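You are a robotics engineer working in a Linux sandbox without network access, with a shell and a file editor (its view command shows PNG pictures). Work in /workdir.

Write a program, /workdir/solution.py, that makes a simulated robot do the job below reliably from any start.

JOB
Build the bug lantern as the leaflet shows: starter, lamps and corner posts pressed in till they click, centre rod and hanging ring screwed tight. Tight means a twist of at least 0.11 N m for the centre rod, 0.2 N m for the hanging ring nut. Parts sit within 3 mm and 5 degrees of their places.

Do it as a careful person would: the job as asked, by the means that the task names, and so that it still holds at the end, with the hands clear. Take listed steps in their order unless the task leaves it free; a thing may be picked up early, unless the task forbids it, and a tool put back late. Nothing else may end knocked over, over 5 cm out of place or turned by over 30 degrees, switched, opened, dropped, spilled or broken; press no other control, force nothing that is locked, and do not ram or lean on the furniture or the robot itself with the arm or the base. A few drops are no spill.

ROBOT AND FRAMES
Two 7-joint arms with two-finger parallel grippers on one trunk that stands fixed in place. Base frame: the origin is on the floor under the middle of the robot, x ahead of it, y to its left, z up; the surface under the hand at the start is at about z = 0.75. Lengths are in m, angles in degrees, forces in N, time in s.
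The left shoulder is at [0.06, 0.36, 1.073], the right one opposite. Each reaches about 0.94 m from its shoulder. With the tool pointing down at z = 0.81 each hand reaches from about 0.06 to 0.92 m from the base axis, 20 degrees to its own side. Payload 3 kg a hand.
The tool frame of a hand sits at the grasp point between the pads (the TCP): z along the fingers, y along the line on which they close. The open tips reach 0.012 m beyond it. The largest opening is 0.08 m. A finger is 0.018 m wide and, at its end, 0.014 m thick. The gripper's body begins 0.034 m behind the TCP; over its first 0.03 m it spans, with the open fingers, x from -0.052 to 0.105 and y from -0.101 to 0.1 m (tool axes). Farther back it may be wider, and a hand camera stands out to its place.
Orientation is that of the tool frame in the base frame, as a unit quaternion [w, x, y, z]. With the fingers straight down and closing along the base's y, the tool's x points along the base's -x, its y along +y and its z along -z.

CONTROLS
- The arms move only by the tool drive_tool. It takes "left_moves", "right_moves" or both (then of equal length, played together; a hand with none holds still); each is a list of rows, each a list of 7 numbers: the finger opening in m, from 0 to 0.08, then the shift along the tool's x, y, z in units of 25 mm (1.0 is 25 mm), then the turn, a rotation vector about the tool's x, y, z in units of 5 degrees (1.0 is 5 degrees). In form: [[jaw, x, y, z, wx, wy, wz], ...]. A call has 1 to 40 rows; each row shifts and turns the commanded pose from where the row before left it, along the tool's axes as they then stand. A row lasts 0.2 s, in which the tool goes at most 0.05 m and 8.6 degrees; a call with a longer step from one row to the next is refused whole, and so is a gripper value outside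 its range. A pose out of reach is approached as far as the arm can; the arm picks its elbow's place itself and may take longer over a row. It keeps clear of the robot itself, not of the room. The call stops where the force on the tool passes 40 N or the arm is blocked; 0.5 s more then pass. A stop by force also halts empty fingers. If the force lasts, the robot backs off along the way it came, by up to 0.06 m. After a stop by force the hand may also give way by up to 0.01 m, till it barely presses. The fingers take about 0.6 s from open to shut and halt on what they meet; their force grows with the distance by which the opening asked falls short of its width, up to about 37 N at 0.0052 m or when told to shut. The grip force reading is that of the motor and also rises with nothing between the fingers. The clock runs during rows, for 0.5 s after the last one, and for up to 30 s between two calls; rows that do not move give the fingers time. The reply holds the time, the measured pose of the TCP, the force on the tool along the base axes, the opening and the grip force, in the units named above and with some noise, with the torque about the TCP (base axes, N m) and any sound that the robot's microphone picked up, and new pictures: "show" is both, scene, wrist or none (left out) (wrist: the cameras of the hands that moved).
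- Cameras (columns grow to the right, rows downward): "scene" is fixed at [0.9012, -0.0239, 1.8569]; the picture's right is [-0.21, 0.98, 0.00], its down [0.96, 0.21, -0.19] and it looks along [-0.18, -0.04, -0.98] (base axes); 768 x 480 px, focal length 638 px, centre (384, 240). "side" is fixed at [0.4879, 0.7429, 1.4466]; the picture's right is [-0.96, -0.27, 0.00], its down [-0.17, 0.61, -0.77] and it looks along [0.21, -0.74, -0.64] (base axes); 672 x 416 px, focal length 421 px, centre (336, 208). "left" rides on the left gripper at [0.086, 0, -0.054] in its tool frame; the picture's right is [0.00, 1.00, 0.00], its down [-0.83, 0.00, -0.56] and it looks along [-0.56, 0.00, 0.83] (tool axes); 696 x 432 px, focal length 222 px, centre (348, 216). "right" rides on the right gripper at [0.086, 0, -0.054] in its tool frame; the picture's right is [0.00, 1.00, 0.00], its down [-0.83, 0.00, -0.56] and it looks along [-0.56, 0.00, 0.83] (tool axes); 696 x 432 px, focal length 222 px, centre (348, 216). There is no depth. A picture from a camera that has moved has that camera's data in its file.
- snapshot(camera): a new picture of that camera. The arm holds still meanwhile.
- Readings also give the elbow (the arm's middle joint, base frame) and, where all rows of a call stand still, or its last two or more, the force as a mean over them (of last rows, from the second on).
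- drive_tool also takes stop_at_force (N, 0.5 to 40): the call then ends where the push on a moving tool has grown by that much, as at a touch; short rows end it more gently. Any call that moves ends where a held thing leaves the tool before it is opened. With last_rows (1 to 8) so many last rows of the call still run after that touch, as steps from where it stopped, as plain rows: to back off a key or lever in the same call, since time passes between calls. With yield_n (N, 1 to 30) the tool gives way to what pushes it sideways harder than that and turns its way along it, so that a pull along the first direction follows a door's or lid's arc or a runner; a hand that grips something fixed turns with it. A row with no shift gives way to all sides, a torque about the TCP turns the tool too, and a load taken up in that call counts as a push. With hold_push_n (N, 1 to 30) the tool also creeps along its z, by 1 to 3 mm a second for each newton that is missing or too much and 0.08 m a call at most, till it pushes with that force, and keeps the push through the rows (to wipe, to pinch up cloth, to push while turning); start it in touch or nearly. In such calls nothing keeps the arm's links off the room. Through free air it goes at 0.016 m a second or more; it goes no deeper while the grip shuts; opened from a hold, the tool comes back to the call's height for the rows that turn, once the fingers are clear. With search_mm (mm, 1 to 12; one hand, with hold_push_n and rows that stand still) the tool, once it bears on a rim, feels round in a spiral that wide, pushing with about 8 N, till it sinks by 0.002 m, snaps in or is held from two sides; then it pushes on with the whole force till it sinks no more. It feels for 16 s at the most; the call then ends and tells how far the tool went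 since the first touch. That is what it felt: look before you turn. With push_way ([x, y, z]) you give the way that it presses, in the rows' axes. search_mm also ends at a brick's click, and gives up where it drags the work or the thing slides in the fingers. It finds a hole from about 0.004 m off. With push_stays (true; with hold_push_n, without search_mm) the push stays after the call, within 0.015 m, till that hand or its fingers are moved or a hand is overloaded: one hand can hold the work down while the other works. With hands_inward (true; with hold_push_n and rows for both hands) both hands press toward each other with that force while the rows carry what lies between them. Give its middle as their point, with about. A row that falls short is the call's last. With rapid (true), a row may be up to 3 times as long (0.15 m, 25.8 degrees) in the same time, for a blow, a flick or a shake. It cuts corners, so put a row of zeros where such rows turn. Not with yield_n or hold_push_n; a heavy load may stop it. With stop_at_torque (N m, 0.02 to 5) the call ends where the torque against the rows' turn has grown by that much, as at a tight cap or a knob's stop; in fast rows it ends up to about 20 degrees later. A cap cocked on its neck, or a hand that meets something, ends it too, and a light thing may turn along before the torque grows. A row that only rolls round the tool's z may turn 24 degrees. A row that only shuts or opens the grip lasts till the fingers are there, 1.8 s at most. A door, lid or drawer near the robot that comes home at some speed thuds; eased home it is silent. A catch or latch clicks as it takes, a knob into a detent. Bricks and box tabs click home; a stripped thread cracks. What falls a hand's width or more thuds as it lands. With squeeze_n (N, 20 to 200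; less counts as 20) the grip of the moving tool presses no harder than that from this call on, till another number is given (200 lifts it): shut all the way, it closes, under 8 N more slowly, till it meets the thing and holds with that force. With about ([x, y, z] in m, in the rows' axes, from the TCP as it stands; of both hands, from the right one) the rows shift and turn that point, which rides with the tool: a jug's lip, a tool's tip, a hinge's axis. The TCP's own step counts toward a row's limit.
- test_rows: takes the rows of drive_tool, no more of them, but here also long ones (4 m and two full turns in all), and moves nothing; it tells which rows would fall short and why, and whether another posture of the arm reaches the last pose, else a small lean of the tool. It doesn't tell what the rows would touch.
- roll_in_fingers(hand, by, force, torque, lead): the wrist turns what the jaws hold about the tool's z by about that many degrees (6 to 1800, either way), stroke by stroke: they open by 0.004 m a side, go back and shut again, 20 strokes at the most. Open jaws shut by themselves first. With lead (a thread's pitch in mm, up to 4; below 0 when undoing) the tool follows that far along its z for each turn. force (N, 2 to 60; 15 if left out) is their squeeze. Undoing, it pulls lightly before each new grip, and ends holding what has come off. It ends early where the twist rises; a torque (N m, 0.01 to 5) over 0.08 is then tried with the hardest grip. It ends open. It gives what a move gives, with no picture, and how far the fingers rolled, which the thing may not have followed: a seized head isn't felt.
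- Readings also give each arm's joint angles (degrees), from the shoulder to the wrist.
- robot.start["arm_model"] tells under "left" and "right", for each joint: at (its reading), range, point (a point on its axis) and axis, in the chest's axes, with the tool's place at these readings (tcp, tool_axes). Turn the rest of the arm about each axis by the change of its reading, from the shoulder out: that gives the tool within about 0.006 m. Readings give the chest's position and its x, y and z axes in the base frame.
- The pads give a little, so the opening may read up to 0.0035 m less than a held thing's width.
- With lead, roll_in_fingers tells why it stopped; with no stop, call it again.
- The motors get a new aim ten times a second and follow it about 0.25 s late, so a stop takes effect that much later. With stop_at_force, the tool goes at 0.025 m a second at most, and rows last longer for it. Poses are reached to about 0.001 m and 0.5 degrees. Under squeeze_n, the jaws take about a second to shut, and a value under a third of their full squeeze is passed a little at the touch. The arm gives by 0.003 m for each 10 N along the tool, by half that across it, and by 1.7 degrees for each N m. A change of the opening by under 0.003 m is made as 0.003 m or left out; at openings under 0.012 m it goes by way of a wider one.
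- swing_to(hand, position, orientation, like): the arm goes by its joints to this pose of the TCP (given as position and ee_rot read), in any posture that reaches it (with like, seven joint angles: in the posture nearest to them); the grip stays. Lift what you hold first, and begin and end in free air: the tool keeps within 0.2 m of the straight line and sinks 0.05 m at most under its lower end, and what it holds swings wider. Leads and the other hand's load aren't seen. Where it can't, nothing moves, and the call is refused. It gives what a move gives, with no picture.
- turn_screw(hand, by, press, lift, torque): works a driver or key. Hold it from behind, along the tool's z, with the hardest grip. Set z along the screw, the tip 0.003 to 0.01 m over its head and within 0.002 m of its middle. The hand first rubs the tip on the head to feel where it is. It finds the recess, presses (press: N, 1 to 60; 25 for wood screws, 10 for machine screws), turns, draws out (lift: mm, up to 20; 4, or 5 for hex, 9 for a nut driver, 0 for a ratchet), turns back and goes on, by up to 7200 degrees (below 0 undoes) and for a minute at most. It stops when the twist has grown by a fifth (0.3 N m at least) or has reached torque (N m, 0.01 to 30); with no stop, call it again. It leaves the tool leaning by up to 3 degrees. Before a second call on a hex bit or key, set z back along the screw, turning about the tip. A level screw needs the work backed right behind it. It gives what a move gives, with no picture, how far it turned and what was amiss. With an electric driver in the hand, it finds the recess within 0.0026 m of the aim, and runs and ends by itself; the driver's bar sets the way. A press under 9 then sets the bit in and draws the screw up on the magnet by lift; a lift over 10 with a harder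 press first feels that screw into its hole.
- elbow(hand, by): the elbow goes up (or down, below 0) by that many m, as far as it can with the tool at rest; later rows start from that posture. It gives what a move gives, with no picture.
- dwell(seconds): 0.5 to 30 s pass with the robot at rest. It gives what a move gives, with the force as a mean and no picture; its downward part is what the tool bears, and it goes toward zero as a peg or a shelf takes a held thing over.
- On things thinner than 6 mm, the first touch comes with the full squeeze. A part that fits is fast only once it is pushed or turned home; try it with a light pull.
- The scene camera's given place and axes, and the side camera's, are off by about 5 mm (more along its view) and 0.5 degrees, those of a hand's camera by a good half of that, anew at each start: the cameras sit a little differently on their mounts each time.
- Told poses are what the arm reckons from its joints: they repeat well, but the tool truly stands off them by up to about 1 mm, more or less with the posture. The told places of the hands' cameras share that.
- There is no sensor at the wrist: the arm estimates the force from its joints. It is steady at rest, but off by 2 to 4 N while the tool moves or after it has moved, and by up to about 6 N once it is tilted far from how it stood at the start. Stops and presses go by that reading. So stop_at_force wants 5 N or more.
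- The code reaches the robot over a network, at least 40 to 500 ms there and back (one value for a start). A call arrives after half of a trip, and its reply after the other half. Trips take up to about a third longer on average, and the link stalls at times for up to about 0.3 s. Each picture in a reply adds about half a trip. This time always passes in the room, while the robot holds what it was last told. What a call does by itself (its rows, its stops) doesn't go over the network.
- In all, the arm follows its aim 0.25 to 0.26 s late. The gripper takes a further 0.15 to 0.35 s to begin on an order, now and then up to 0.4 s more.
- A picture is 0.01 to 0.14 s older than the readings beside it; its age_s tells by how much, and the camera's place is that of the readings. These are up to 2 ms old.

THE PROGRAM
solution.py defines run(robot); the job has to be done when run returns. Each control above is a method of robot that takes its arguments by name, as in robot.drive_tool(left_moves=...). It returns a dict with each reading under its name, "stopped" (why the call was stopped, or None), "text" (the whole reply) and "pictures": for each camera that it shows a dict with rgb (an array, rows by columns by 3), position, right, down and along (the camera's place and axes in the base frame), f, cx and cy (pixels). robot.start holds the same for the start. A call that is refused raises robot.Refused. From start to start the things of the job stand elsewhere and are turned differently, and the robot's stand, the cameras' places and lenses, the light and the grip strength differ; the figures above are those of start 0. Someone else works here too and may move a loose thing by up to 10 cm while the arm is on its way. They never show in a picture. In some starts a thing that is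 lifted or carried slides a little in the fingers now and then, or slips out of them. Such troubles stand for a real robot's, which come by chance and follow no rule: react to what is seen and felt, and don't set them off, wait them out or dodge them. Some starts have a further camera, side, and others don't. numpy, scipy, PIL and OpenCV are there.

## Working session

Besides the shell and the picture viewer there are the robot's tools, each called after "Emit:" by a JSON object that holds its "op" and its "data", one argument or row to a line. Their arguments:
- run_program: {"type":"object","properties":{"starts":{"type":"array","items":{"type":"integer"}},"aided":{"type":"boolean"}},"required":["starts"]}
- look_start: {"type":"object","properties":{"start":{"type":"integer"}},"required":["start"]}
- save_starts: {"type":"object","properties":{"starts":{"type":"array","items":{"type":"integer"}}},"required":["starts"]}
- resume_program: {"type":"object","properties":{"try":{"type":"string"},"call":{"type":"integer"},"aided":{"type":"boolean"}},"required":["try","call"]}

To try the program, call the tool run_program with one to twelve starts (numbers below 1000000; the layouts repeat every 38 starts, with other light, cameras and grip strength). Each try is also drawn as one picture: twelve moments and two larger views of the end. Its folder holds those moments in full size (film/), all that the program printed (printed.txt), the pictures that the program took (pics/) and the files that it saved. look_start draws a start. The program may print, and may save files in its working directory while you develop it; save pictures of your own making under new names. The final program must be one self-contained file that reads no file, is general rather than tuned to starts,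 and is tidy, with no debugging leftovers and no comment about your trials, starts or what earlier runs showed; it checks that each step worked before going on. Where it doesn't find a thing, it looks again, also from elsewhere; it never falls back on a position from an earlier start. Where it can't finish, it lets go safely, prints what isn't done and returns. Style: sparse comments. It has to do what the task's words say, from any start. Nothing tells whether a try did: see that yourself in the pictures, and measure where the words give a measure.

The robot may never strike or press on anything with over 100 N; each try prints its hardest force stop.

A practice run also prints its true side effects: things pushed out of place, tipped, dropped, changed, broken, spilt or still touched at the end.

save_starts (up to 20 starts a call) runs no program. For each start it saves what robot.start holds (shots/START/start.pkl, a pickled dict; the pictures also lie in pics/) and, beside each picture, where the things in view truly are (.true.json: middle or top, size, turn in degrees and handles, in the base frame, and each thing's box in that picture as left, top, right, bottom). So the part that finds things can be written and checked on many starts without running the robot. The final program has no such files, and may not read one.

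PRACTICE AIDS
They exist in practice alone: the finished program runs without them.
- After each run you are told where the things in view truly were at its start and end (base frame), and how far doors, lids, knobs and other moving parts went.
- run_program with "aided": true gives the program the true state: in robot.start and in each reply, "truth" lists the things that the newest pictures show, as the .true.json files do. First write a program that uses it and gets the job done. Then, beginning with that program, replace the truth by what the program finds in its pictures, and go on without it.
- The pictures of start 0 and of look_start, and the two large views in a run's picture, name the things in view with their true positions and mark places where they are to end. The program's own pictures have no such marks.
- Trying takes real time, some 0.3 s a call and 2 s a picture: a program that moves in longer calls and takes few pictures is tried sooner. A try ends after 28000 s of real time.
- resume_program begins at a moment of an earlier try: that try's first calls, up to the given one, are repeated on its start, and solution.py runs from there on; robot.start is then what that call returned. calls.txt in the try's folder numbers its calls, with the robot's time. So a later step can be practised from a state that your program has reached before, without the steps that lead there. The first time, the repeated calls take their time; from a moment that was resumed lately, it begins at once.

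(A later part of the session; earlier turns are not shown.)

```bash
cd /workdir; cat src/f_job.py
```

```text
# ---------------------------------------------------------------- the job

STEPS = {'centre rod': 1, 'starter': 1, 'lamp': 2, 'wire grid': 2, 'corner post': 4, 'guard panel': 4, 'roof': 1,
         'hanging ring': 1}
AREA = (560, 1000, -600, 640)
LOOKOUTS = ((650, 280), (800, 330), (730, 90))
MISSES = [(0, 0), (0, 0), (1.5, 0), (-1.5, 0), (0, 1.5), (0, -1.5)]
CREDIT = 0.45


class Job(Planner):
    def __init__(self, robot):
        names = ['base', 'rack', 'tray', 'leaflet'] + [name for name, count in STEPS.items() for _ in range(count)]
        super().__init__([Hand(robot, 'left'), Hand(robot, 'right')], [Thing(KINDS[name]) for name in names])
        self.robot, self.wholes, self.shaken, self.middle = robot, {}, False, 0.0
        for name, slots in {**RACK_SLOTS, 'centre rod': [ROD_SLOT]}.items():
            for part, slot in zip(self.all(name), slots):
                part.holder, part.place = self.rack if name in RACK_SLOTS else self.tray, slot

    def all(self, name):
        return [part for part in self.parts if part.kind.name == name]

    # ------------------------------------------------------------ seeing

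    def whole(self, thing):
        """The thing's kind, with whatever stands in it as part of its shape."""
        contents = tuple(part for part in self.parts if part.holder is thing)
        if contents and self.wholes.get(thing, (None,))[0] != contents:
            shape = joined([(thing.kind.shape, UP)] + [(part.kind.shape, part.place) for part in contents])
            self.wholes[thing] = contents, replace(thing.kind, shape=shape)
        return self.wholes[thing][1] if contents else thing.kind

    def look(self, hand):
        view = hand.look()
        view.blockers += self.other(hand).bodies()
        log_view(self, hand, view)  # dev
        return view

    def refit(self, thing, views, side, yaw):
        """Corrects the pose of a resting thing from the pictures. Returns how well it shows there."""
        kind, others = self.whole(thing), self.bodies(thing)
        pose, credit = settle(kind, thing.pose, views, others, (side, 0.3, 0.1, yaw))
        log_fit(self, thing, pose, credit)  # dev
        if credit > CREDIT:
            thing.put(pose, thing.holder)
        return credit

    def seek(self, thing, views, region=AREA):
        kind, others = self.whole(thing), self.bodies(thing)
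        rivals = [self.rack] if thing is self.tray else self.all(kind.name)
        pose, credit = search(kind, views, region, others, [t.pose for t in rivals if t is not thing and t.known])
        if pose is not None and thing is self.base:
            pose, credit = max((settle(kind, pose @ S, views, others, (1, 0.5, 0.1, 0.5)) for S in HALVES), key=lambda f: f[1])
        pose, credit = log_seek(self, thing, pose, credit)  # dev
        if credit > CREDIT:
            thing.put(self.grounded(thing, pose))
            self.refit(thing, views, 1.5, 100 / kind.shape.radius)
        return credit > CREDIT

    def look_from(self, hand, x, y, height=240):
        shoulder = hand.arm.points[0][:2]
        reach = np.array([x, y]) - shoulder
        hand.jaw = hand.jaw if hand.part else 80
        self.travel(hand, pointing([*(shoulder + reach * min(1, 725 / np.linalg.norm(reach))), TABLE + height], -X, 0))
        return self.look(hand)

    def look_round(self, offset=0.0):
        views = []
        for hand in self.hands:
            views += [self.look_from(hand, x + offset, self.middle + hand.side * (y + offset)) for x, y in LOOKOUTS]
            self.park(hand)
        return views

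    def survey(self):
        first = [View(self.robot.start['pictures'][hand.name], hand.camera, hand.gap) for hand in self.hands]
        for view in first:
            calibrate([view])
        if self.seek(self.base, first):
            self.middle = self.base.pose[1, 3]
        views = self.look_round() + first
        if not self.seek(self.base, views):
            self.find(self.base)
        for hand in self.hands:
            calibrate([view for view in views if view.source is hand.camera], self.base.pose)
        self.refit(self.base, views, 2, 1)
        log_mounts(self)  # dev
        for thing in (self.rack, self.tray):
            if not self.seek(thing, views):
                self.find(thing)
        self.middle = (self.rack.pose[1, 3] + self.tray.pose[1, 3]) / 2
        self.seek(self.leaflet, views, (self.base.pose[0, 3] + 150, 1150, -300, 400))
        for name in ('roof', 'lamp', 'starter', 'hanging ring'):
            for part in self.all(name):
                self.seek(part, views)

    def find(self, thing, near=None):
        """Looks for a thing round its last place, and then all over the table."""
        thing.place, thing.holder = None, None
        if near is not None:
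            x, y = near[:2, 3]
            hand = self.hands[int(y < self.middle)]
            views = [self.look_from(hand, x + dx, y + dy) for dx, dy in ((-40, -70), (30, 70))]
            if self.seek(thing, views, (x - 140, x + 140, y - 140, y + 140)):
                return
        for offset in (-30, 30):
            if self.seek(thing, self.look_round(offset)):
                return
        raise Setback(f'the {thing.kind.name} is nowhere to be seen')

    def confirm(self, thing, views):
        """Makes sure that a thing is still where it was seen, and finds it if it is not."""
        if thing.holder:
            seen = self.refit(thing.holder, views, 3, 1) > CREDIT
        else:
            seen = any(self.refit(thing, views, side, 60 * side / thing.kind.shape.radius) > CREDIT for side in (3, 8))
        if not seen:
            self.find(thing.holder or thing, (thing.holder or thing).pose)
            raise Setback(f'the {thing.kind.name} had moved')

    def sight(self, hand, views, loose=False):
        """Measures how the part lies in the fingers."""
        part = hand.part
        shape, others = part.kind.shape, self.bodies(part)
        fits = [fit(shape, part.pose, views, others, sigma, hand.pose)[:2]
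                for sigma in ([1.2, 0.4, 1.2, 0.6, 1.2, 0.6], [4, 0.7, 6, 1, 7, 1]) + ([4, 2, 4, 8, 6, 10],) * loose]
        log_sight(self, hand, fits)  # dev
        pose, quality = max(((T, quality - 0.05 * k) for k, (T, quality) in enumerate(fits)), key=lambda f: f[1])
        if quality > 0.2:
            part.put(pose, hand)
        hand.grip = replace(hand.grip, tool=inv(part.place))

    # ------------------------------------------------------------ moving

    def travel(self, hand, goal, berth=35.0):
        path = self.route(hand, goal, berth)
        if path is None:
            self.park(self.other(hand))
            path = self.route(hand, goal, berth)
        if path is None:
            raise Setback(f'the {hand.name} hand has no free way')
        hand.move(*path, still=2)
        if apart(hand.pose, goal)[0] > 6:
            hand.swing(goal)

    def park(self, hand):
        path = self.route(hand, pointing([540, self.middle + hand.side * 420, TABLE + 290], -X, 0), 0.0)
        if path:
            hand.move(*path)

    def watcher(self, worker, goals):
        """Brings the other hand's camera to where it sees the lantern from the side. Returns that hand, or None."""
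        hand = self.other(worker)
        ways = [apply(turn(Z, -hand.side * angle), -X) for angle in (60, 85, 35, 110)]
        stands = [pointing(self.base.pose[:3, 3] + r * way + 200 * Z, way, 30) for r in (230, 290) for way in ways]
        work = worker.arm.solve(np.array(goals), worker.joints)[0]
        for stand in sorted(stands, key=lambda T: apart(T, hand.pose)[0] > 25):
            joints, miss = hand.arm.solve(stand[None])
            if miss[0] < 1 and self.arm_room(worker, goals, work, (stand, joints[0])) > 35:
                if apart(stand, hand.pose)[0] < 25:
                    return hand
                path = self.route(hand, stand)
                if path:
                    hand.jaw = 80
                    hand.move(*path, still=2)
                    return hand
        self.park(hand)
        return None

    # ------------------------------------------------------------ taking

    def close_on(self, hand, part, grip):
        goal = part.pose @ grip.tool
        hand.open(0)
        if not max(1.2, grip.spot.width - 4) < hand.gap < grip.spot.width + 4 + abs(grip.skew) / 2:
            note('bad gap', hand.gap)  # dev
            hand.open(grip.opening + 6)
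            hand.move(hand.pose @ shift(0, 0, -50))
            raise Setback(f'the jaws missed the {part.kind.name}')
        error = twist(untwist(inv(hand.pose) @ goal) * [1, 0, 1, 0, 1, 0])
        part.place, part.holder = error @ inv(spun(goal, goal[:3, 3], Z, -grip.skew)) @ part.pose, hand
        hand.part, hand.grip = part, replace(grip, tool=inv(part.place))

    def take(self, hand, part, grip):
        log_pick(self, hand, part, grip)  # dev
        self.failed.append((hand, part.pose @ grip.tool))
        over = above(part.pose @ grip.tool, 55)
        hand.jaw = 80 if room(skin_of(self.bodies()), over, 80) > 8 else grip.opening
        self.travel(hand, over)
        self.failed.pop()
        self.confirm(part, [self.look(hand)])
        goal = part.pose @ grip.tool
        if not self.ranked(hand, [grip], part):
            raise Setback(f'the {part.kind.name} lies otherwise than it seemed to')
        if hand.falls_short([above(goal, 45), goal]):
            self.failed.append((hand, goal))
            raise Setback(f'the {part.kind.name} is out of reach')
        hand.open(grip.opening)
        hand.move(above(goal, 45))
        if self.lower(hand, goal, 0, 2.5, 8) > 2.5:
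            self.failed.append((hand, goal))
            hand.move(above(hand.pose, 50))
            raise Setback(f'the fingers met something over the {part.kind.name}')
        hand.source = part.pose
        self.close_on(hand, part, grip)

    def let_go(self, hand, holder=None):
        hand.part.put(hand.part.pose, holder)
        hand.part = None
        hand.open(hand.grip.release)

    def lay_down(self, hand):
        """Moves the held part to a resting place from which it is easier to take."""
        part = hand.part
        hand.move(above(hand.pose, 30), still=2)
        self.sight(hand, [self.look(hand)], loose=bool(hand.grip.skew))
        pose = self.laying(hand)
        if pose is None:
            raise Setback(f'there is no place to lay the {part.kind.name}')
        goal = pose @ hand.grip.tool
        note('LAY', part.kind.name, brief(pose))  # dev
        self.travel(hand, above(goal, 25))
        self.lower(hand, goal, 0, 3)
        self.let_go(hand)
        part.put(self.grounded(part, pose, 100))
        hand.open(hand.grip.opening)
        hand.move(above(hand.pose, 60), still=2)

    # ------------------------------------------------------------ fitting

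    def lower(self, hand, goal, beyond, slack, force=6):
        """Comes down to the goal or until something bears. Returns how far above the goal it ended."""
        for _ in range(4):
            before = hand.pose[2, 3]
            stopped = hand.move(above(goal, -beyond), stop_at_force=force)
            if not stopped or hand.pose[2, 3] - goal[2, 3] < slack or before - hand.pose[2, 3] < 1:
                break
        return hand.pose[2, 3] - goal[2, 3]

    def measure(self, hand, watcher):
        """Measures the lantern and the held part against each other."""
        views = [self.look(h) for h in (hand, watcher) if h]
        if hand.part.kind.name == 'roof' and watcher:
            self.sight(hand, views[:1])
            self.confirm(self.base, views[1:])
            pose, quality, _ = fit(ROOF, hand.part.pose, views[1:], self.bodies(hand.part), [1.5, 1.5, 1, 0.1, 0.1, 0.2])
            note('  roof by watcher', untwist(inv(hand.part.pose) @ pose), round(quality, 2), versus(hand.part.kind, pose))  # dev
            return hand.part.put(pose if quality > 0.3 else hand.part.pose, hand)
        if hand.part.kind.name != 'roof':
            self.confirm(self.base, views[:1])
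        for view in views[1:]:
            seen, credit = settle(self.whole(self.base), self.base.pose, [view], self.bodies(self.base), (1.5, 0.5, 0.1, 0.5))
            note('  watcher', untwist(inv(self.base.pose) @ seen), round(credit, 2))  # dev
            if credit > CREDIT:
                view.tool = self.base.pose @ inv(seen) @ view.tool
        self.sight(hand, views)

    def line_up(self, hand, watcher, placing):
        """Brings the held part just over its seat. Returns the tool's pose for letting go."""
        part = hand.part
        for _ in range(3):
            self.measure(hand, watcher)
            goal = above(self.base.pose @ placing.seat, placing.early) @ inv(part.place)
            if not self.placings(hand, part, [hand.grip], [placing.seat])[0]:
                raise Setback(f'the {part.kind.name} has shifted in the fingers')
            sideways, angle = np.linalg.norm((goal - hand.pose)[:2, 3]), apart(goal, hand.pose)[1]
            note('  line up', (goal - hand.pose)[:3, 3], round(angle, 1))  # dev
            hand.move(above(goal, part.kind.depth + 8 - placing.early), still=2)
            if sideways < 2.5 and angle < 2:
                break
        return goal

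    def press(self, hand, most=33):
        """Pushes straight down until it clicks."""
        start, idle, pushed = hand.pose[2, 3], hand.force[2], 0.0
        while 'snap' not in hand.heard and hand.force[2] - idle < most and pushed < 45:
            hand.move(above(hand.pose, -3), stride=1.6)
            pushed += 3
        clicked = 'snap' in hand.heard
        hand.move(above(hand.pose, pushed - (start - hand.pose[2, 3])))
        return clicked

    def insert(self, hand, placing):
        part, kind = hand.part, hand.part.kind
        goal = self.base.pose @ placing.seat @ inv(part.place)
        log_placing(self, hand, placing)  # dev
        self.travel(hand, above(goal, kind.depth + 20))
        centre = apply(self.base.pose, placing.seat[:3, 3])
        watcher = self.watcher(hand, [goal, spun(goal, centre, Z, -FIRST_TURN * (kind.fastening == 'screw'))])
        slack = 5 if kind.fastening == 'press' else 2.7
        for miss in MISSES:
            goal = shift(*miss, 0) @ self.line_up(hand, watcher, placing)
            short = self.lower(hand, goal, 0 if placing.early else 3, slack)
            note('  lowered', round(short, 1))  # dev
            if short < slack:
                break
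            hand.move(above(goal, max(short, kind.depth) + 8), still=2)
        else:
            raise Setback(f'the {kind.name} does not go in')
        seat = placing.seat
        if kind.fastening == 'press' and not self.press(hand):
            note('NO CLICK')  # dev
        if kind.fastening == 'screw':
            centre, seat = apply(self.base.pose, seat[:3, 3]), seat @ turn(Z, -FIRST_TURN)
            hand.move(*[spun(above(hand.pose, -1), centre, Z, -a) for a in np.linspace(0, FIRST_TURN, 13)])
        self.let_go(hand, self.base)
        part.place, part.done = seat, kind.fastening != 'screw'
        hand.move(above(hand.pose, 45), still=2)
        log_result(self, hand, watcher, part)  # dev

    def tighten(self, part):
        seat, (hand, grip) = part.place, self.wrench(part)
        self.take(hand, part, grip)
        try:
            screw_trial(self, hand, part, grip)  # dev
        finally:
            self.let_go(hand, self.base)
            part.place = seat
            hand.move(above(hand.pose, 45), still=2)
        part.place, part.done = above(seat, -6 if part.kind.name == 'centre rod' else -4), True
        log_result(self, hand, self.other(hand), part)  # dev

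    def draw_in_base(self):
        """Slides the base to the near end of the gap between the trays, where both hands reach all of it."""
        middle = (self.rack.pose[:3, 3] + self.tray.pose[:3, 3]) / 2
        pose = self.base.pose
        goal = shift(middle[0] - 55, middle[1], pose[2, 3]) @ turn(Z, 90 * round(yaw_of(pose) / 90))
        if np.linalg.norm((goal - pose)[:2, 3]) < 20:
            return
        hand, grip = min(((hand, g) for hand in self.hands for g in self.picks(hand, self.base)), key=lambda way: way[1].cost)
        self.take(hand, self.base, grip)
        end = goal @ inv(self.base.place)
        try:
            hand.move(shift((hand.pose - end)[0, 3], 0, 0) @ end, end, stride=12)
        finally:
            self.let_go(hand)
            self.base.put(self.grounded(self.base, self.base.pose))
            hand.move(above(hand.pose, 60), still=2)
        self.confirm(self.base, [self.look(hand)])

    def advance(self, name):
        """Takes the next step toward fitting the parts of this name."""
        parts = [part for part in self.all(name) if not part.done]
        for hand in self.hands:
            if hand.part:
                placing = None if hand.grip.skew else self.placings(hand, hand.part, [hand.grip])[0]
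                return self.insert(hand, placing) if placing else self.lay_down(hand)
        if parts[0].holder is self.base:
            return self.tighten(parts[0])
        if not any(part.known for part in parts):
            self.find(parts[0])
        part, hand, grip = self.choose_pick([part for part in parts if part.known])
        self.take(hand, part, grip)

    def take_stock(self):
        """After a setback: gives up what has left the fingers and lifts the hands."""
        for hand in self.hands:
            hand.drive([], 2)
            part = hand.part
            if part and hand.gap < 1.2:
                pose, hand.part = part.pose, None
                part.put(pose)
                hand.open(30)
                self.find(part, pose)

    def persist(self, step, done, tries=8):
        for _ in range(tries):
            try:
                if self.shaken:
                    self.take_stock()
                    self.shaken = False
                step()
                if done():
                    return
            except (Setback, self.robot.Refused) as setback:
                note(f'SETBACK: {setback}')  # dev
                self.shaken = True
        raise Setback('too many setbacks')

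    def build(self):
        self.persist(self.survey, lambda: True, 2)
        self.persist(self.draw_in_base, lambda: True, 4)
        for name, count in STEPS.items():
            for left in reversed(range(count)):
                self.persist(lambda: self.advance(name), lambda: sum(not part.done for part in self.all(name)) <= left, 12)
        for hand in self.hands:
            self.park(hand)


def run(robot):
    Job(robot).build()
```

```bash
cd /workdir; cat src/z_dev.py; cat tmp/build.sh; cat tmp/rv.py; cat tmp/dev.py; cat tmp/mock.py
```

```text
# ================================================================ development hooks
import pickle, time, traceback, sys, os
np.set_printoptions(precision=1, suppress=True, linewidth=220)
LOG, DUMP, W0, SPY = None, None, time.time(), None
TRUE_NAMES = {'base': 'bug lantern base', 'roof': 'lantern roof', 'starter': 'lamp starter', 'lamp': 'violet lamp'}


def note(*a):
    print('%5.0f %5.0f %4.0f' % (time.time() - W0, SPY.t if SPY else 0, time.process_time()), *a, file=LOG, flush=True)


def brief(T):
    return '%s z%s yaw %.1f' % (T[:3, 3], (T[:3, 2] * 100).round().astype(int), yaw_of(T))


def versus(kind, pose):
    if pose is None or not SPY:
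        return ''
    mid = apply(pose, kind.shape.middle)
    ts = [t for t in SPY.truth or [] if t['name'] == TRUE_NAMES.get(kind.name, kind.name)]
    if not ts:
        return ''
    t = min(ts, key=lambda t: np.linalg.norm(1000 * np.array(t['centre']) - mid))
    return 'ERR %s tilt %.1f/%s yaw %.1f/%s' % (mid - 1000 * np.array(t['centre']), angle_between(pose[:3, 2], Z), t['tilt'], yaw_of(pose), t['yaw'])


def log_view(job, hand, view):
    if DUMP:
        pic = dict(SPY.picture)
        pic['rgb'] = cv2.imencode('.png', pic['rgb'])[1].tobytes()
        state = [(t.kind.name, t.pose if t.known else None, getattr(t.holder, 'name', None) or (t.holder.kind.name if t.holder else None)) for t in job.things]
        pickle.dump(dict(pic=pic, hand=hand.name, gap=hand.gap, mount=hand.camera.mount, wood=hand.camera.wood, state=state, truth=SPY.truth, t=SPY.t,
                         other=(job.other(hand).pose, job.other(hand).gap)), DUMP)
        DUMP.flush()
    SPY.views += 1
    note('  view', SPY.views - 1, hand.name)


def log_fit(job, thing, pose, credit, tag='refit'):
    note(' ', tag, thing.kind.name, '%.2f' % credit, '' if pose is None else brief(pose), versus(thing.kind, pose))


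def log_mounts(job):
    for h in job.hands:
        note('mount', h.name, untwist(inv(MOUNT) @ h.camera.mount).round(2).tolist())


def log_sight(job, hand, fits):
    for T, q in fits:
        note('  sight %.2f' % q, untwist(inv(hand.pose) @ T @ inv(hand.part.place)), versus(hand.part.kind, T))


def grip_text(g):
    return 'spot(%g,%g,w%g) at %s along %s x %s skew %g cost %.1f' % (g.spot.x, g.spot.z, g.spot.width, g.tool[:3, 3], (100 * g.tool[:3, 2]).round(), (100 * g.tool[:3, 0]).round(), g.skew, g.cost)


def log_pick(job, hand, part, grip):
    T = part.pose @ grip.tool
    note('PICK', part.kind.name, hand.name, grip_text(grip), 'lean %.0f' % angle_between(T[:3, 2], -Z), hand.arm.solve(T[None])[0][0].round())


def log_seek(job, thing, pose, credit):
    log_fit(job, thing, pose, credit, 'seek')
    kind = thing.kind
    ts = [t for t in SPY.all_truth.get(TRUE_NAMES.get(kind.name, kind.name), [])]
    if kind.name == 'starter' and ts:
        mid = 1000 * np.array(ts[0]['centre'])
        if ts[0]['tilt'] < 5 and (pose is None or credit < CREDIT or np.linalg.norm(apply(pose, kind.shape.middle) - mid) > 5):
            note('  AIDED starter')
            return shift(mid - kind.shape.middle), 1.0
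    return pose, credit


def log_placing(job, hand, p):
    T = above(job.base.pose @ p.seat, p.early) @ inv(hand.part.place)
    note('PLACE', hand.part.kind.name, hand.name, p.seat[:3, 3], 'early', p.early, 'cost %.1f' % p.cost, 'lean %.0f' % angle_between(T[:3, 2], -Z),
         'room %.1f' % room(skin_of(job.bodies(hand.part)), T, hand.grip.release), hand.arm.solve(T[None])[0][0].round())


def log_result(job, hand, watcher, part):
    views = [job.look(h) for h in (hand, watcher) if h]
    T, q, _ = fit(part.kind.shape, part.pose, views, job.bodies(part), [1.5, 1.5, 3, 2, 2, 2])
    note('DONE', part.kind.name, 'q %.2f' % q, untwist(inv(part.pose) @ T), versus(part.kind, part.pose))


class Spy:
    def __init__(s, robot):
        s.robot, s.start, s.Refused, s.t, s.truth, s.views, s.n = robot, robot.start, robot.Refused, 0, robot.start.get('truth'), 0, 0
        s.all_truth = {}
        s.learn()

    def learn(s):
        for name in {t['name'] for t in s.truth or []}:
            s.all_truth[name] = [t for t in s.truth if t['name'] == name]

    def __getattr__(s, name):
        def call(**k):
            s.n += 1
            try:
                r = getattr(s.robot, name)(**k)
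            except s.Refused as e:
                note('    REFUSED', name, e)
                raise
            s.truth, s.t = r.get('truth', s.truth), r.get('time_s', s.t)
            s.learn()
            if name == 'snapshot':
                s.picture = r['pictures'][k['camera']]
            elif name == 'test_rows':
                note('    #%d test' % s.n, r['text'][:200])
            else:
                h = k.get('hand') or ('left' if 'left_moves' in k else 'right')
                opts = {a: b for a, b in k.items() if not a.endswith('moves') and a not in ('hand', 'position', 'orientation', 'like')}
                extra = {a: b for a, b in r.items() if a in ('heard', 'fingers rolled', 'strokes', 'stops so far', h + '_mean force') or (name == 'roll_in_fingers' and not a.startswith(('left', 'right', 'chest', 'tr', 'te', 'pi', 'ti')))}
                note('    #%d' % s.n, h[0], name[:5], len(k.get(h + '_moves', [])), opts or '', 1000 * np.array(r[h + '_position']), 'q', np.array(r[h + '_joint angles']).round().astype(int),
                     'F', r[h + '_wrist_force'], 'T', r[h + '_torque'], 'gap %.1f/%.0f' % (1000 * r[h + '_finger_gap'], r[h + '_grasp_force']), (r['stopped'] or '')[:130], extra or '')
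            return r
        return call


def roll(angle):
    n = int(np.ceil(abs(angle) / 23))
    return [np.r_[0, 0, 0, 0, 0, angle / n]] * n


def screw_trial(job, hand, part, grip):
    rod = part.kind.name == 'centre rod'
    start = hand.pose

    def state():
        views = [job.look(h) for h in job.hands]
        P = job.base.pose @ above(part.kind.seats[0], -3)
        T, q, _ = fit(part.kind.shape, P if rod else part.pose, views, job.bodies(part), [1, 1, 3, 1, 1, 5])
        note('  SCREW height %.1f q %.2f' % (T[2, 3] - TABLE, q), versus(part.kind, T), 'base', versus(job.base.kind, job.base.pose))

    stops = 0
    for k in range(1, 17 if rod else 15):
        left = STROKE
        while left > 8 and stops < 4:
            before = hand.pose
            stopped = hand.drive(roll(left), stop_at_torque=0.15 if rod else 0.25) if k > (9 if rod else 0) else hand.drive(roll(left))
            turned = apart(before, hand.pose)[1]
            left -= turned
            hand.drive([], 3)
            held = hand.torque[2]
            hand.open(14)
            hand.drive([], 3)
            note('  STROKE', k, 'turned %.1f' % turned, stopped, 'twist %.3f' % (held - hand.torque[2]))
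            if not stopped:
                break
            hand.open(0)
            stops = stops + 1 if turned < 30 else 1
        if k % 4 == 0 or stops >= 4:
            state()
        if stops >= 4:
            break
        hand.open(14 if rod else 44)
        hand.drive(roll(-STROKE))
        hand.move(above(start, -min(0.5 * k, 6 if rod else 4)))
        hand.open(0)
    hand.open(14)
    hand.read(SPY.roll_in_fingers(hand=hand.name, by=90, force=60, torque=0.15 if rod else 0.26, lead=1))
    note(hand.stopped)
    state()
    hand.jaw = hand.gap


def dev_run(robot, only=None, files=True):
    global LOG, DUMP, SPY
    if files:
        LOG, DUMP = open('log.txt', 'w'), open('views.pkl', 'wb')
    SPY = Spy(robot)
    job = Job(SPY)
    persist, advance = job.persist, job.advance

    def skipping(step, done, tries=8):
        try:
            persist(step, done, tries)
        except StopIteration:
            pass
        except Setback as e:
            note('GAVE UP', e)
            for h in job.hands:
                if h.part:
                    h.part.done = True
                    job.let_go(h)
                    h.move(above(h.pose, 50))

    def filtered(name):
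        if only and not only(job, name):
            raise StopIteration
        advance(name)
    job.persist, job.advance = skipping, filtered
    try:
        job.build()
        note('FINISHED')
    except Exception:
        note('CRASH', traceback.format_exc())
    return job


def run(robot):
    dev_run(robot)
#!/bin/bash
cd /workdir
if [ "$1" = final ]; then cat src/[a-f]_*.py | grep -v '# dev$' > solution.py; else cat src/[a-f]_*.py src/z_dev.py $1 > solution.py; fi
python3 -m py_compile solution.py && wc -l solution.py
exec(open('/workdir/tmp/dev.py').read())
import os
TRUE_NAMES = {'base': 'bug lantern base', 'roof': 'lantern roof', 'starter': 'lamp starter', 'lamp': 'violet lamp'}
class Run:
    def __init__(s, name):
        s.f = open(f'/workdir/runs/{name}/views.pkl', 'rb'); s.rec = []; s.name = name
        while True:
            try: s.rec.append(pickle.load(s.f))
            except Exception: break
        s.cams = {h: Camera() for h in ('left', 'right')}
        for r in s.rec: s.cams[r['hand']].mount, s.cams[r['hand']].wood = r['mount'], r['wood']
    def __len__(s): return len(s.rec)
    def view(s, i):
        r = s.rec[i]; p = dict(r['pic']); p['rgb'] = cv2.imdecode(np.frombuffer(p['rgb'], np.uint8), 1)
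        v = View(p, s.cams[r['hand']], r['gap']); v.rgb = p['rgb']; v.rec = r; v.i = i
        v.blockers += [(BODY, r['other'][0])] + finger_bodies(*r['other'])
        return v
    def state(s, i): return s.rec[i]['state']
    def bodies(s, i, skip=()): return [(KINDS[n].shape, T) for k, (n, T, h) in enumerate(s.state(i)) if T is not None and k not in skip]
    def held(s, i):
        return next(((k, n, T) for k, (n, T, h) in enumerate(s.state(i)) if h in ('left', 'right')), None)
    def truth(s, i, name, near=None):
        ts = [t for t in s.rec[i]['truth'] or [] if t['name'] == TRUE_NAMES.get(name, name)]
        if not ts: return None
        return ts[0] if near is None else min(ts, key=lambda t: np.linalg.norm(1000*np.array(t['centre']) - near))
def raw(v, size=(696, 432)): return (255*(v.rgb[:, :, ::-1]/255.)**0.75).astype(np.uint8)
import sys,pickle,glob,time
for _f in sorted(glob.glob('/workdir/src/[a-f]_*.py')): exec(compile(open(_f).read(),_f,'exec'))
np.set_printoptions(precision=2,suppress=True,linewidth=200)
class Eye:
    def __init__(s,t=(0,0,0),r=(0,0,0)): s.mount=MOUNT@twist(np.r_[t,r]);s.wood=None
def load(f,eyes=None):
    V=[]
    eyes=eyes or {'left':Eye(),'right':Eye()}
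    for p in pickle.load(open(f'/workdir/runs/{f}/views.pkl','rb')):
        v=View(p,eyes.get(p['h']) or Eye(),1000*p['gap'] if 'gap' in p else None);v.rgb=p['rgb'];v.raw=p;V.append(v)
    return V
def E3(): return {'left':Eye([1.09,-0.14,5.56],[-0.015,0.305,-0.06]),'right':Eye([1.63,5.13,2.2],[-0.16,0.316,0.095])}
def overlay(v,bodies,others=[],size=700,pad=12,focus=None,blocked=True,gamma=0.65):
    P=[]
    for i,(s,T) in enumerate(bodies):
        e,st,w=outline(v,s,T,[b for j,b in enumerate(bodies) if j!=i]+others+(v.blockers if blocked else []),3000)
        if len(e): P.append(np.c_[v.project(apply(T,e[:,0])),w])
    P=np.vstack(P) if P else np.array([[348,216,1.]])
    Q=P[:,:2] if focus is None else v.project(focus)
    c=(Q.min(0)+Q.max(0))/2;r=(Q.max(0)-Q.min(0)).max()/2+pad;k=size/2/r
    M=np.array([[k,0,size/2-k*c[0]],[0,k,size/2-k*c[1]]])
    im=cv2.warpAffine(v.rgb[:,:,::-1],M,(size,size),flags=cv2.INTER_CUBIC);im=(255*(im/255.)**gamma).astype(np.uint8)
    for x,y,w in P:
        q=M@[x,y,1];cv2.circle(im,(int(q[0]*8),int(q[1]*8)),9,(0,0,255) if w>0.9 else (255,0,255) if w>0.5 else (255,255,0),-1,cv2.LINE_AA,3)
    return im
def sheet(ims,cols=2,f='/workdir/tmp/a.jpg'):
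    ims=list(ims)
    while len(ims)%cols: ims.append(ims[0]*0)
    cv2.imwrite(f,np.vstack([np.hstack(ims[i:i+cols]) for i in range(0,len(ims),cols)]),[1,90])
def at(x,y,z,yaw=0): return shift(x,y,z)@turn(Z,yaw)
import truth as tr
SH={'bug lantern base':BASE,'guard panel':PANEL,'wire grid':GRID,'lantern roof':ROOF,'corner post':POST,'violet lamp':LAMP,'lamp starter':STARTER,'centre rod':ROD}
def true_pose(t):
    h=t['size'][2]*500;T=at(*np.array(t['centre'])*1000,t['yaw'])
    return T@turn(Y,t['tilt'])@shift(0,0,-h)
def true_world(s):
    Tr=tr.truth(s);W={k:[true_pose(t) for t in v] for k,v in Tr.items()}
    g=min(W['wire grid'],key=lambda T:T[1,3]);p=max(W['corner post'],key=lambda T:T[1,3]);W['rack']=[g@inv(RACK_SLOTS['wire grid'][0])];W['tray']=[W['centre rod'][0]@inv(ROD_SLOT)]
    return W
SH.update(rack=RACK,tray=TRAY)
def start_views(s,cal=True):
    d=pickle.load(open(f'/workdir/shots/{s}/start.pkl','rb'));V={}
    for h,p in d['pictures'].items():
        v=V[h]=View(p,Eye(),80 if h in('left','right') else None);v.rgb=p['rgb']
        if v.gap and cal:
            T,q,H=fit(PAIR80,v.tool,[v],[],[3,3,3,.1,.1,.1],about=v.camera,blocked=False);v.source.mount=inv(T)@v.camera
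    return d,V
PAIR80=finger_pair(80)
# usage: mock.py [render] starts...
exec(open('/workdir/tmp/dev.py').read())
exec(compile(open('/workdir/src/z_dev.py').read(),'/workdir/src/z_dev.py','exec'))
REV={v:k for k,v in TRUE_NAMES.items()}
class Mock:
    class Refused(Exception): pass
    def __init__(s,n,render):
        s.d=pickle.load(open(f'/workdir/shots/{n}/start.pkl','rb'));s.render=render;s.t=0;rng=np.random.default_rng(n)
        W=true_world(n);s.things=[Thing(KINDS[REV.get(k,k)],T) for k,v in W.items() for T in v]
        for t in s.things:
            low=apply(t.place,t.kind.shape.skin)[:,2].min()-TABLE
            t.place=above(t.place,(4 if low>2 else 0)-low)
        mid=(W['rack'][0]+W['tray'][0])[:3,3]/2
        s.things.append(Thing(KINDS['leaflet'],at(mid[0]+rng.uniform(205,240),mid[1]+rng.uniform(20,110),750,rng.uniform(-12,12))))
        tree=cKDTree([p for p in skin_of([(t.kind.shape,t.pose) for t in s.things]) if p[2]>756])
        while 1:
            p=apply(W['tray'][0],[rng.uniform(-110,160),rng.uniform(-150,150),0])
            T=at(*p[:2],750+4*(p[0]<mid[0]+125),rng.uniform(0,360))@KINDS['hanging ring'].rests[1]
            if tree.query(apply(T,RING.skin))[0].min()>5 and np.abs(apply(inv(W['lantern roof'][0]),p)[:2]).max()>90: break
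        s.things.append(Thing(KINDS['hanging ring'],T))
        s.base=[t for t in s.things if t.kind.name=='base'][0]
        s.H={}
        for h in('left','right'):
            H=s.H[h]=Hand(type('R',(),{'start':s.d}),h);H.arm.low,H.arm.high=np.array(s.d['arm_model'][h]['range']).T;H.arm.low[3]=30;H.cmd=H.pose;H.push=0;H.mount=MOUNT@twist(rng.normal(size=6)*[1.8,1.8,3,.2,.2,.2])
        s.start=dict(s.d);s.start['pictures']={h:s.picture(h) for h in s.H};s.start['truth']=s.truth();s.warned=set()
    def truth(s): return [dict(name=TRUE_NAMES.get(t.kind.name,t.kind.name),centre=apply(t.pose,t.kind.shape.middle)/1000,yaw=round(yaw_of(t.pose),1),tilt=round(angle_between(t.pose[:3,2],Z),1)) for t in s.things]
    def picture(s,h):
        H=s.H[h];C=H.pose@MOUNT;rgb=np.full((432,696,3),100,np.uint8)
        if s.render:
            M=H.pose@H.mount;px=np.stack(np.meshgrid(np.arange(696),np.arange(432)),-1).reshape(-1,2)+RNG.uniform(-.4,.4,(696*432,2))
            rays=unit(np.c_[(px-[347.5,215.5])/222,np.ones(len(px))])@M[:3,:3].T
            B=[(t.kind.shape,t.pose) for t in s.things]+[(PALM,H.pose)]+finger_bodies(H.pose,H.gap)+s.H['left' if h=='right' else 'right'].bodies()
            out=[]
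            for r in np.array_split(rays,8):
                d,c,n,o=cast(M[:3,3],r,B);out.append(COLOURS[c]*(0.75+0.3*(n@unit(np.array([-.5,.4,.7]))))[:,None])
            rgb=cv2.GaussianBlur(np.vstack(out).reshape(432,696,3),(0,0),.6).clip(0,255).astype(np.uint8)
        return dict(rgb=rgb,position=C[:3,3]/1000,right=C[:3,0],down=C[:3,1],along=C[:3,2],f=222,cx=348,cy=216)
    def reply(s,stopped=None,**k):
        r=dict(stopped=stopped,text='',time_s=s.t,truth=s.truth(),**k)
        for h,H in s.H.items():
            x,y,z,w=Rotation.from_matrix(H.pose[:3,:3]).as_quat()
            r.update({h+'_position':H.pose[:3,3]/1000,h+'_ee_rot':[w,x,y,z],h+'_joint angles':H.joints,h+'_finger_gap':H.gap/1000,h+'_wrist_force':[0,0,round(1.7*H.push,1)],h+'_torque':[0,0,0],h+'_grasp_force':0})
        return r
    def snapshot(s,camera): s.t+=.4;return dict(pictures={camera:s.picture(camera)},truth=s.truth())
    def test_rows(s,**k): return dict(text='')
    def dwell(s,**k): return s.reply()
    def roll_in_fingers(s,**k): return s.reply()
    def swing_to(s,hand,position,orientation,like):
        note('WARN swing');H=s.H[hand];H.joints=np.array(like);H.cmd=H.pose=H.arm.forward(H.joints[None])[0][0];return s.reply()
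    def warn(s,*a):
        if a[:3] not in s.warned: s.warned.add(a[:3]);note('WARN',*a)
    def drive_tool(s,**k):
        h='left' if 'left_moves' in k else 'right';H=s.H[h];O=s.H['left' if h=='right' else 'right'];rows=k[h+'_moves'];assert 0<len(rows)<=40;s.t+=.6;heard={}
        for row in rows:
            assert all(type(v) is float for v in row) and 0<=row[0]<=.08
            d=np.r_[np.array(row[1:4])*25,np.array(row[4:])*5];assert np.linalg.norm(d[:3])<=50 and np.linalg.norm(d[3:])<=(8.6 if d[:5].any() else 24)
            s.t+=max(.2,np.linalg.norm(d[:3])/25*('stop_at_force' in k))
            jaw=row[0]*1000
            if jaw!=H.jaw: s.t+=.8
            H.jaw=jaw
            if H.part and jaw>H.gap:
                p=H.part;H.part=None
                if p.holder is H:
                    p.put(p.pose)
                    for seat in p.kind.seats:
                        if np.linalg.norm((s.base.pose@seat-p.pose)[:2,3])<3: p.put(above(p.pose,(s.base.pose@seat-p.pose)[2,3]-6*(p.kind.name=='centre rod' and getattr(p,'n',0))) if p.kind.fastening=='screw' else min((s.base.pose@above(seat,-6*(p.kind.name=='centre rod'))@S for S in p.kind.turns),key=lambda T:apart(T,p.pose)[1]));p.n=1;break
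                    else:
                        if p is not s.base: low=apply(p.pose,p.kind.shape.skin)[:,2].min()-TABLE;note('  released at',round(low,1));p.put(above(p.pose,(4 if low>3 else 0)-low))
            if not H.part and jaw<1:
                dist,p,spot=min(((np.linalg.norm(apply(t.pose,[sp.x,0,sp.z])-H.pose[:3,3]),t,sp) for t in s.things for sp in t.kind.spots if any(abs((t.pose@S)[:3,1]@H.pose[:3,1])>.66 for S in sp.spins)),key=lambda a:a[0])
                if dist<20:
                    y=max(((p.pose@S)[:3,1] for S in spot.spins),key=lambda y:y@H.pose[:3,1]);P=p.pose
                    if spot.spins is not ROUND: P=spun(P,H.pose[:3,3],unit(np.cross(y,H.pose[:3,1])),angle_between(y,H.pose[:3,1]))
                    P=shift(-H.pose[:3,1]*((apply(P,[spot.x,0,spot.z])-H.pose[:3,3])@H.pose[:3,1]))@P
                    p.put(P,H);H.part=p;H.gap=spot.width;p.clicked=False
            if not H.part: H.gap=jaw
            if not d.any(): continue
            H.cmd=H.cmd@twist(d);T=H.cmd;H.push=0
            if H.part and H.part.holder is H and H.part is not s.base:
                P=T@H.part.place
                for seat in H.part.kind.seats:
                    e=(P-s.base.pose@seat)[:3,3]+[0,0,7*(H.part.kind.fastening=='screw' and 'stop_at_force' not in k)]
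                    if np.linalg.norm(e[:2])<2.5 and e[2]<0: H.push=-e[2];T=above(T,H.push);break
                if H.push>9 and not H.part.clicked: heard={'heard':'snap'};H.part.clicked=True
            q,miss=H.arm.solve(T[None],H.joints);H.joints=q[0];H.pose=H.arm.forward(q)[0][0]
            if miss[0]>2: s.warn('short',h,round(s.t/10),miss.round(),H.joints.round())
            for t in s.things:
                if t is not H.part and np.linalg.norm(t.pose[:3,3]-H.pose[:3,3])<450:
                    pts=skin_of([(t.kind.shape,t.pose)]);r=room(pts,H.pose,H.gap)
                    if r<-0.3: s.warn('hand hits',h,t.kind.name,round(r,1))
            if min(headroom(H.pose,H.gap))<0: s.warn('table',h,0)
            r=room(skin_of(O.bodies())[::3],H.pose,H.gap,30)
            if r<5: s.warn('hands meet',h,round(s.t/10),round(r,1))
            if 'stop_at_force' in k and H.push>2: H.cmd=H.pose;H.push=0;return s.reply('stopped: force')
        return s.reply(**heard)
render=sys.argv[1]=='render'
if not render:
    def truest(kind,T,taken=()):
        c=[t.pose@S for t in M.things if t.kind.name==kind.name and not any(alike(kind,t.pose,S,10,180) for S in taken) for S in (kind.turns if T is not None else [UP])]
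        return c[0] if T is None else min(c,key=lambda P:sum(apart(P,T)))
    search=lambda kind,views,region,others,taken=(),count=8:(truest(kind,None,taken),1.)
    settle=lambda kind,T,views,others,sigma:(truest(kind,T),1.)
    def fit(shape,T,*a,**k):
        kind=[k for k in KINDS.values() if k.shape is shape][0];return truest(kind,T),.8,None
    calibrate=lambda *a:None
    joined=lambda b:b[0][0]
    screw_trial=lambda *a:None
for n in sys.argv[1+render:]:
    LOG=open(f'/workdir/tmp/mock/{n}.txt','w');W0=time.time()
    M=Mock(int(n),render);dev_run(M,files=False);LOG.close()
    L=open(f'/workdir/tmp/mock/{n}.txt').read().splitlines()
    print(n,"lays",sum("LAY" in l for l in L),'skews',[l.split('skew')[1].split()[0] for l in L if 'PICK' in l and 'skew 0' not in l],L[-1][:150] if L[-1] else L[-2][:150],flush=True)
    for l in L:
        if "WARN" in l or "SETBACK" in l or "GAVE" in l: print('    ',l[:170])
```

View /workdir/start0/pics/000_scene.png

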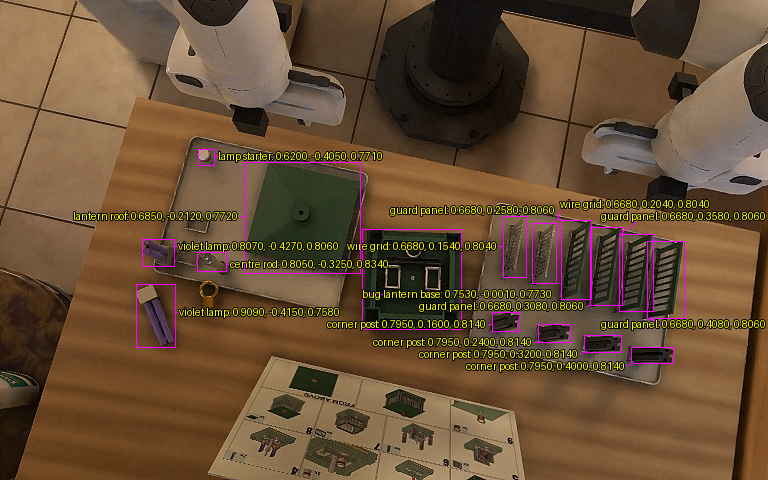

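```bash
cd /workdir; ls runs; ls runs/010_start305; free -m; nproc; cat tmp/lg.sh tmp/lf.sh; for s in 304 307 308; do tail -3 runs/010_start$s/log.txt | cut -c1-200; cat runs/010_start$s/printed.txt | tail -5; done
```

```text
003_start3
004_start3
005_start3
006_start3
007_start3
007_start7
009_start117
009_start193
009_start231
009_start3
009_start41
009_start79
010_start304
010_start305
010_start307
010_start308
010_start309
010_start311
010_start317
010_start318
010_start326
010_start332
010_start333
010_start340
calls.txt
film
film.png
log.txt
pics
printed.txt
solution.py
views.pkl
               total        used        free      shared  buff/cache   available
Mem:            3987         360        3416          13         443        3626
Swap:              0           0           0
2
#!/bin/bash
# condensed log
grep -v '^ *[0-9]* *[0-9]* *[0-9]*     #' $1/log.txt | grep -v '  view ' | grep -v 'watcher \[\|refit rack' | awk '/ sight /{n++; if(n%2==0) next} {print}' | sed -E 's/^ *[0-9]+ +([0-9]+) +[0-9]+/\1/; s/ +/ /g; s/z\[ ?-?[01] -?[01] 100\]//' | cut -c1-${2:-150}
#!/bin/bash
# full log between sim times $2 and $3
awk -v a=$2 -v b=$3 '$2>=a && $2<=b' $1/log.txt | sed -E "s/^ *[0-9]+ +([0-9]+) +[0-9]+/\1/; s/ +/ /g; s/z\[ ?-?[01] -?[01] 100\]//; s/\{'(left|right)_mean force': [^}]*\}//; s/stop_at_//" | { if [ -z "$5" ]; then sed -E 's/ q \[[^]]*\]//'; else cat; fi; } | cut -c1-${4:-170}
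   82    31   16 mount right [-0.96, 0.18, -0.8, 0.05, 0.38, 0.02]
  178    31   31   seek rack 1.21 [710.4 278.1 749.9] z[  0   1 100] yaw -0.3 
  179    31   31   refit rack 1.21 [710.3 278.4 749.9] z[  0   0 100] yaw -0.2 
  142    30   20   refit base 0.98 [691.8  56.  750.3] z[  0   0 100] yaw -91.5 ERR [-1.2  0.1 -0.7] tilt 0.1/0 yaw -91.5/-91.0
  142    30   20 mount left [-0.11, -0.56, -2.14, -0.26, -0.04, -0.1]
  142    30   20 mount right [-3.98, 0.07, 1.14, -0.06, 0.29, 0.28]
   82    28   16   refit base 0.85 [754.7  -6.8 749.6] z[  0   0 100] yaw -91.4 ERR [-1.3  1.2 -1.4] tilt 0.0/0 yaw -91.4/-92.0
   82    28   16 mount left [0.16, 2.0, 2.07, 0.12, -0.03, 0.08]
   82    28   16 mount right [2.76, 1.52, 4.15, -0.06, 0.16, -0.03]
```

```bash
cd /workdir; grep -E 'PICK|DONE|LAY|GAVE|SETBACK|FINISHED|mount' runs/010_start326/log.txt | sed -E 's/ +/ /g' | cut -c1-110; grep -c '  view' runs/010_start326/log.txt; tail -2 runs/010_start326/calls.txt | cut -c1-200
```

```text
 637 67 44 mount left [-0.25, 0.68, 0.16, 0.0, 0.08, 0.18]
 637 67 44 mount right [1.15, 1.59, -1.68, -0.06, -0.03, -0.15]
 817 168 64 SETBACK: the tray is nowhere to be seen
 901 214 78 mount left [-0.2, 0.62, 0.2, -0.03, 0.06, 0.19]
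 901 214 78 mount right [1.17, 1.54, -1.66, -0.09, -0.04, -0.15]
 1055 271 142 PICK base right spot(28,45,w67) at [28. 0. 45.] along [ -0. 0. -100.] x [-100. 0. -0.] skew 0 co
 1158 323 143 PICK centre rod right spot(0,134,w5) at [ 0. 0. 134.] along [ -0. 0. -100.] x [-50. -87. -0.] sk
 1265 363 145 DONE centre rod q 0.73 [-0.5 -0.7 0.6 0.1 0.5 -0. ] ERR [ 0.1 -1.1 -0.9] tilt 0.0/0 yaw 0.4/-1.0
 1265 363 145 PICK centre rod right spot(0,134,w5) at [ 0. 0. 134.] along [ -0. -0. -100.] x [ 50. -87. 0.] sk
 1764 558 146 #201 r drive 8 {'stop_at_torque': 0.15} [701.4 -5.3 912.6] q [33 43 -6 79 4 59 13] F [-0.5, -0.7
 1793 567 146 #206 r drive 4 {'stop_at_torque': 0.15} [701.4 -5.1 912.7] q [35 43 -8 79 7 59 33] F [-3.3, -0.2
 1820 575 146 #211 r drive 3 {'stop_at_torque': 0.15} [701.1 -5. 912.7] q [36 43 -9 79 8 59 39] F [-2.5, -0.4,
 1847 584 146 #216 r drive 2 {'stop_at_torque': 0.15} [701.5 -5. 912.8] q [ 37 43 -11 78 9 59 53] F [-1.3, -2.
 1952 614 147 DONE centre rod q 0.72 [-2.2 1.6 0.3 0.6 1. -0.1] ERR [ 0.1 -1.1 -1. ] tilt 0.0/0 yaw 0.4/60.0
 1953 614 148 PICK starter right spot(0,31,w20.8) at [ 0. -0. 31.] along [-43. 25. -87.] x [-75. 43. 50.] skew
 2147 662 149 DONE starter q 0.80 [-0. -0.1 0.9 -0.2 0.4 0.1] ERR [ 0.3 -1.8 -2.5] tilt 0.0/0 yaw -29.9/59.0
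 2148 662 150 PICK lamp right spot(0,91,w27) at [-0. 0. 91.] along [ 0. -0. -100.] x [100. 0. -0.] skew 0 cost
 2350 716 153 DONE lamp q 0.72 [ 1.9 0.3 2.2 0.6 -1.1 -0. ] ERR [ 0.3 -1.2 -1.9] tilt 0.1/0 yaw -89.9/-90.0
 2355 716 157 PICK lamp right spot(0,42,w27) at [-7.7 1.6 35. ] along [ 88. -16. 44.] x [ 47. 33. -82.] skew -
 2421 741 163 LAY lamp [ 678.6 -424.2 763.8] z[ 1 100 -3] yaw -90.3
 2501 763 164 PICK lamp right spot(0,91,w27) at [-9.7 0. 90.7] along [ 87. 0. -50.] x [-50. 0. -87.] skew 0 co
 2549 780 164 SETBACK: the jaws missed the lamp
 2555 783 164 PICK lamp right spot(0,91,w27) at [-13.7 -0. 90.5] along [ 87. 0. -50.] x [-50. 0. -87.] skew 0 
 2724 824 167 DONE lamp q 0.58 [ 1.7 0.4 -0.1 0.2 0.8 0.2] ERR [ 0.6 -0.3 -1. ] tilt 0.0/0 yaw 90.1/-90.0
 2730 824 173 PICK wire grid left spot(-16,96,w3) at [-16. 0. 96.] along [ 50. 0. -87.] x [-87. 0. -50.] skew 
 2952 873 175 DONE wire grid q 0.77 [ 0.8 0.3 -1.6 -0.1 -0.9 0.2] ERR [-1.4 -0.8 -0.3] tilt 0.0/0 yaw -90.2/-9
 2954 873 178 PICK wire grid left spot(-16,96,w3) at [-16. -0. 96.] along [ 50. 0. -87.] x [-87. 0. -50.] skew
 3134 911 180 DONE wire grid q 0.76 [ 1.9 -0.8 -0.5 0. -0.2 0.2] ERR [-0.1 0.5 0. ] tilt 0.1/0 yaw -90.2/-90.0
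 3136 911 182 PICK corner post left spot(0,104,w20) at [ -0. 0. 104.] along [ 0. -0. -100.] x [ 0. 100. 0.] sk
 3349 959 184 DONE corner post q 0.62 [-1. -0.2 -1.4 0.4 0.4 0.7] ERR [-0.7 0.6 0. ] tilt 0.1/0 yaw -0.1/0.0
 3351 959 186 PICK corner post left spot(0,104,w20) at [ 0. 0. 104.] along [ 0. 26. -97.] x [ 0. 97. 26.] skew
 3594 1008 189 DONE corner post q 0.62 [-0.8 3.2 -1.4 0.6 0.5 1.2] ERR [-0.8 1.5 -0.4] tilt 0.1/0 yaw -89.9/-9
 3595 1008 189 PICK corner post left spot(0,104,w20) at [ 0. -0. 104.] along [ 0. -0. -100.] x [100. -0. 0.] s
 3749 1048 192 DONE corner post q 0.60 [ 1.5 1.1 3. 0.8 0.2 -0.7] ERR [-1.3 1. 0.1] tilt 0.1/0 yaw -0.1/0.0
 3749 1048 192 PICK corner post left spot(0,104,w20) at [ -0. 0. 104.] along [ 26. -0. -97.] x [97. -0. 26.] s
 3920 1103 195 DONE corner post q 0.69 [-0.8 0.2 -2.5 0.3 -0.2 1.4] ERR [-0.5 1.1 -0. ] tilt 0.2/0 yaw 0.1/0.0
 3922 1103 197 PICK guard panel left spot(37,100,w3) at [ 37. -0. 100.] along [ -0. -0. -100.] x [100. -0. 0.]
 4005 1142 199 DONE guard panel q 0.77 [ 1. 2.1 -1.5 0.7 0.4 -0.5] ERR [ 0. 0.8 -0.1] tilt 0.2/0 yaw 89.9/90.0
 4007 1142 201 PICK guard panel left spot(37,100,w3) at [ 37. -0. 100.] along [ -0. 0. -100.] x [-100. 0. -0.]
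 4104 1186 203 DONE guard panel q 0.77 [-0.5 0.1 -0.8 0.1 1. -0.1] ERR [-0.3 -0.5 -0.3] tilt 0.2/0 yaw -90.1/-
 4105 1186 204 PICK guard panel left spot(37,100,w3) at [ 37. 0. 100.] along [ -0. 0. -100.] x [-100. 0. -0.] 
 4182 1224 206 DONE guard panel q 0.70 [-0.8 1.6 -1.1 0.9 -0.5 -0.1] ERR [ 1. 0.6 -0.3] tilt 0.2/0 yaw -0.2/0.
 4182 1224 207 PICK guard panel left spot(-37,100,w3) at [-37. 0. 100.] along [ 0. 0. -100.] x [-100. 0. 0.] s
 4264 1260 209 DONE guard panel q 0.62 [ 1. 0.9 -0.8 0.4 -0.1 0.2] ERR [ 0.1 0.4 -0.7] tilt 0.2/0 yaw -0.2/0.0
 4264 1260 209 PICK roof right spot(0,36,w27.6) at [-0. -0. 36.] along [ 0. -0. -100.] x [ 0. 100. 0.] skew 0 
 4471 1339 214 DONE roof q 0.68 [-0.3 0.6 -5.4 0.1 0.2 0.3] ERR [-0.4 -0.1 4.9] tilt 0.2/0 yaw -179.8/0.0
 4544 1382 222 PICK hanging ring right spot(0,11,w24) at [-8.2 -0. 11. ] along [ 71. 0. -71.] x [-71. -0. -71.
 4616 1421 225 SETBACK: the hanging ring has shifted in the fingers
 4705 1457 231 SETBACK: the base had moved
 4808 1494 233 DONE hanging ring q 0.26 [-2.8 -2.3 -2. -2.7 0.7 -1.2] 
 4808 1494 233 PICK hanging ring left spot(0,45,w4.4) at [ 0. 0. 45.] along [ -0. 0. -100.] x [ -0. -100. 0.] 
 4852 1520 239 SETBACK: the hanging ring had moved
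 4861 1529 239 PICK hanging ring left spot(0,45,w4.4) at [ 0. 0. 45.] along [ 0. -0. -100.] x [ 0. 100. 0.] sk
 4894 1547 244 SETBACK: the hanging ring had moved
 4904 1556 244 PICK hanging ring right spot(0,45,w4.4) at [ 0. 0. 45.] along [ 0. -0. -100.] x [ 0. 100. 0.] s
 4950 1582 250 SETBACK: the hanging ring had moved
 4961 1591 250 PICK hanging ring left spot(0,45,w4.4) at [ 0. 0. 45.] along [ 0. -0. -100.] x [ 0. 100. 0.] sk
 4985 1607 250 SETBACK: the jaws missed the hanging ring
 4989 1610 250 PICK hanging ring left spot(0,45,w4.4) at [ 0. 0. 45.] along [ 0. -0. -100.] x [ 0. 100. 0.] sk
 5010 1625 251 SETBACK: the jaws missed the hanging ring
 5015 1628 251 PICK hanging ring left spot(0,45,w4.4) at [ 0. 0. 45.] along [ 0. -0. -100.] x [ 0. 100. 0.] sk
 5045 1645 256 SETBACK: the hanging ring had moved
 5056 1654 256 PICK hanging ring right spot(0,45,w4.4) at [ 0. 0. 45.] along [ -0. 0. -100.] x [ -0. -100. 0.]
 5087 1675 257 SETBACK: the jaws missed the hanging ring
 5092 1678 257 PICK hanging ring right spot(0,45,w4.4) at [ 0. 0. 45.] along [ -0. 0. -100.] x [ -0. -100. 0.]
 5118 1693 257 SETBACK: the jaws missed the hanging ring
 5118 1693 257 GAVE UP too many setbacks
 5132 1703 257 FINISHED
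174
708 1695.0 s drive_tool
709 1702.6 s drive_tool
```

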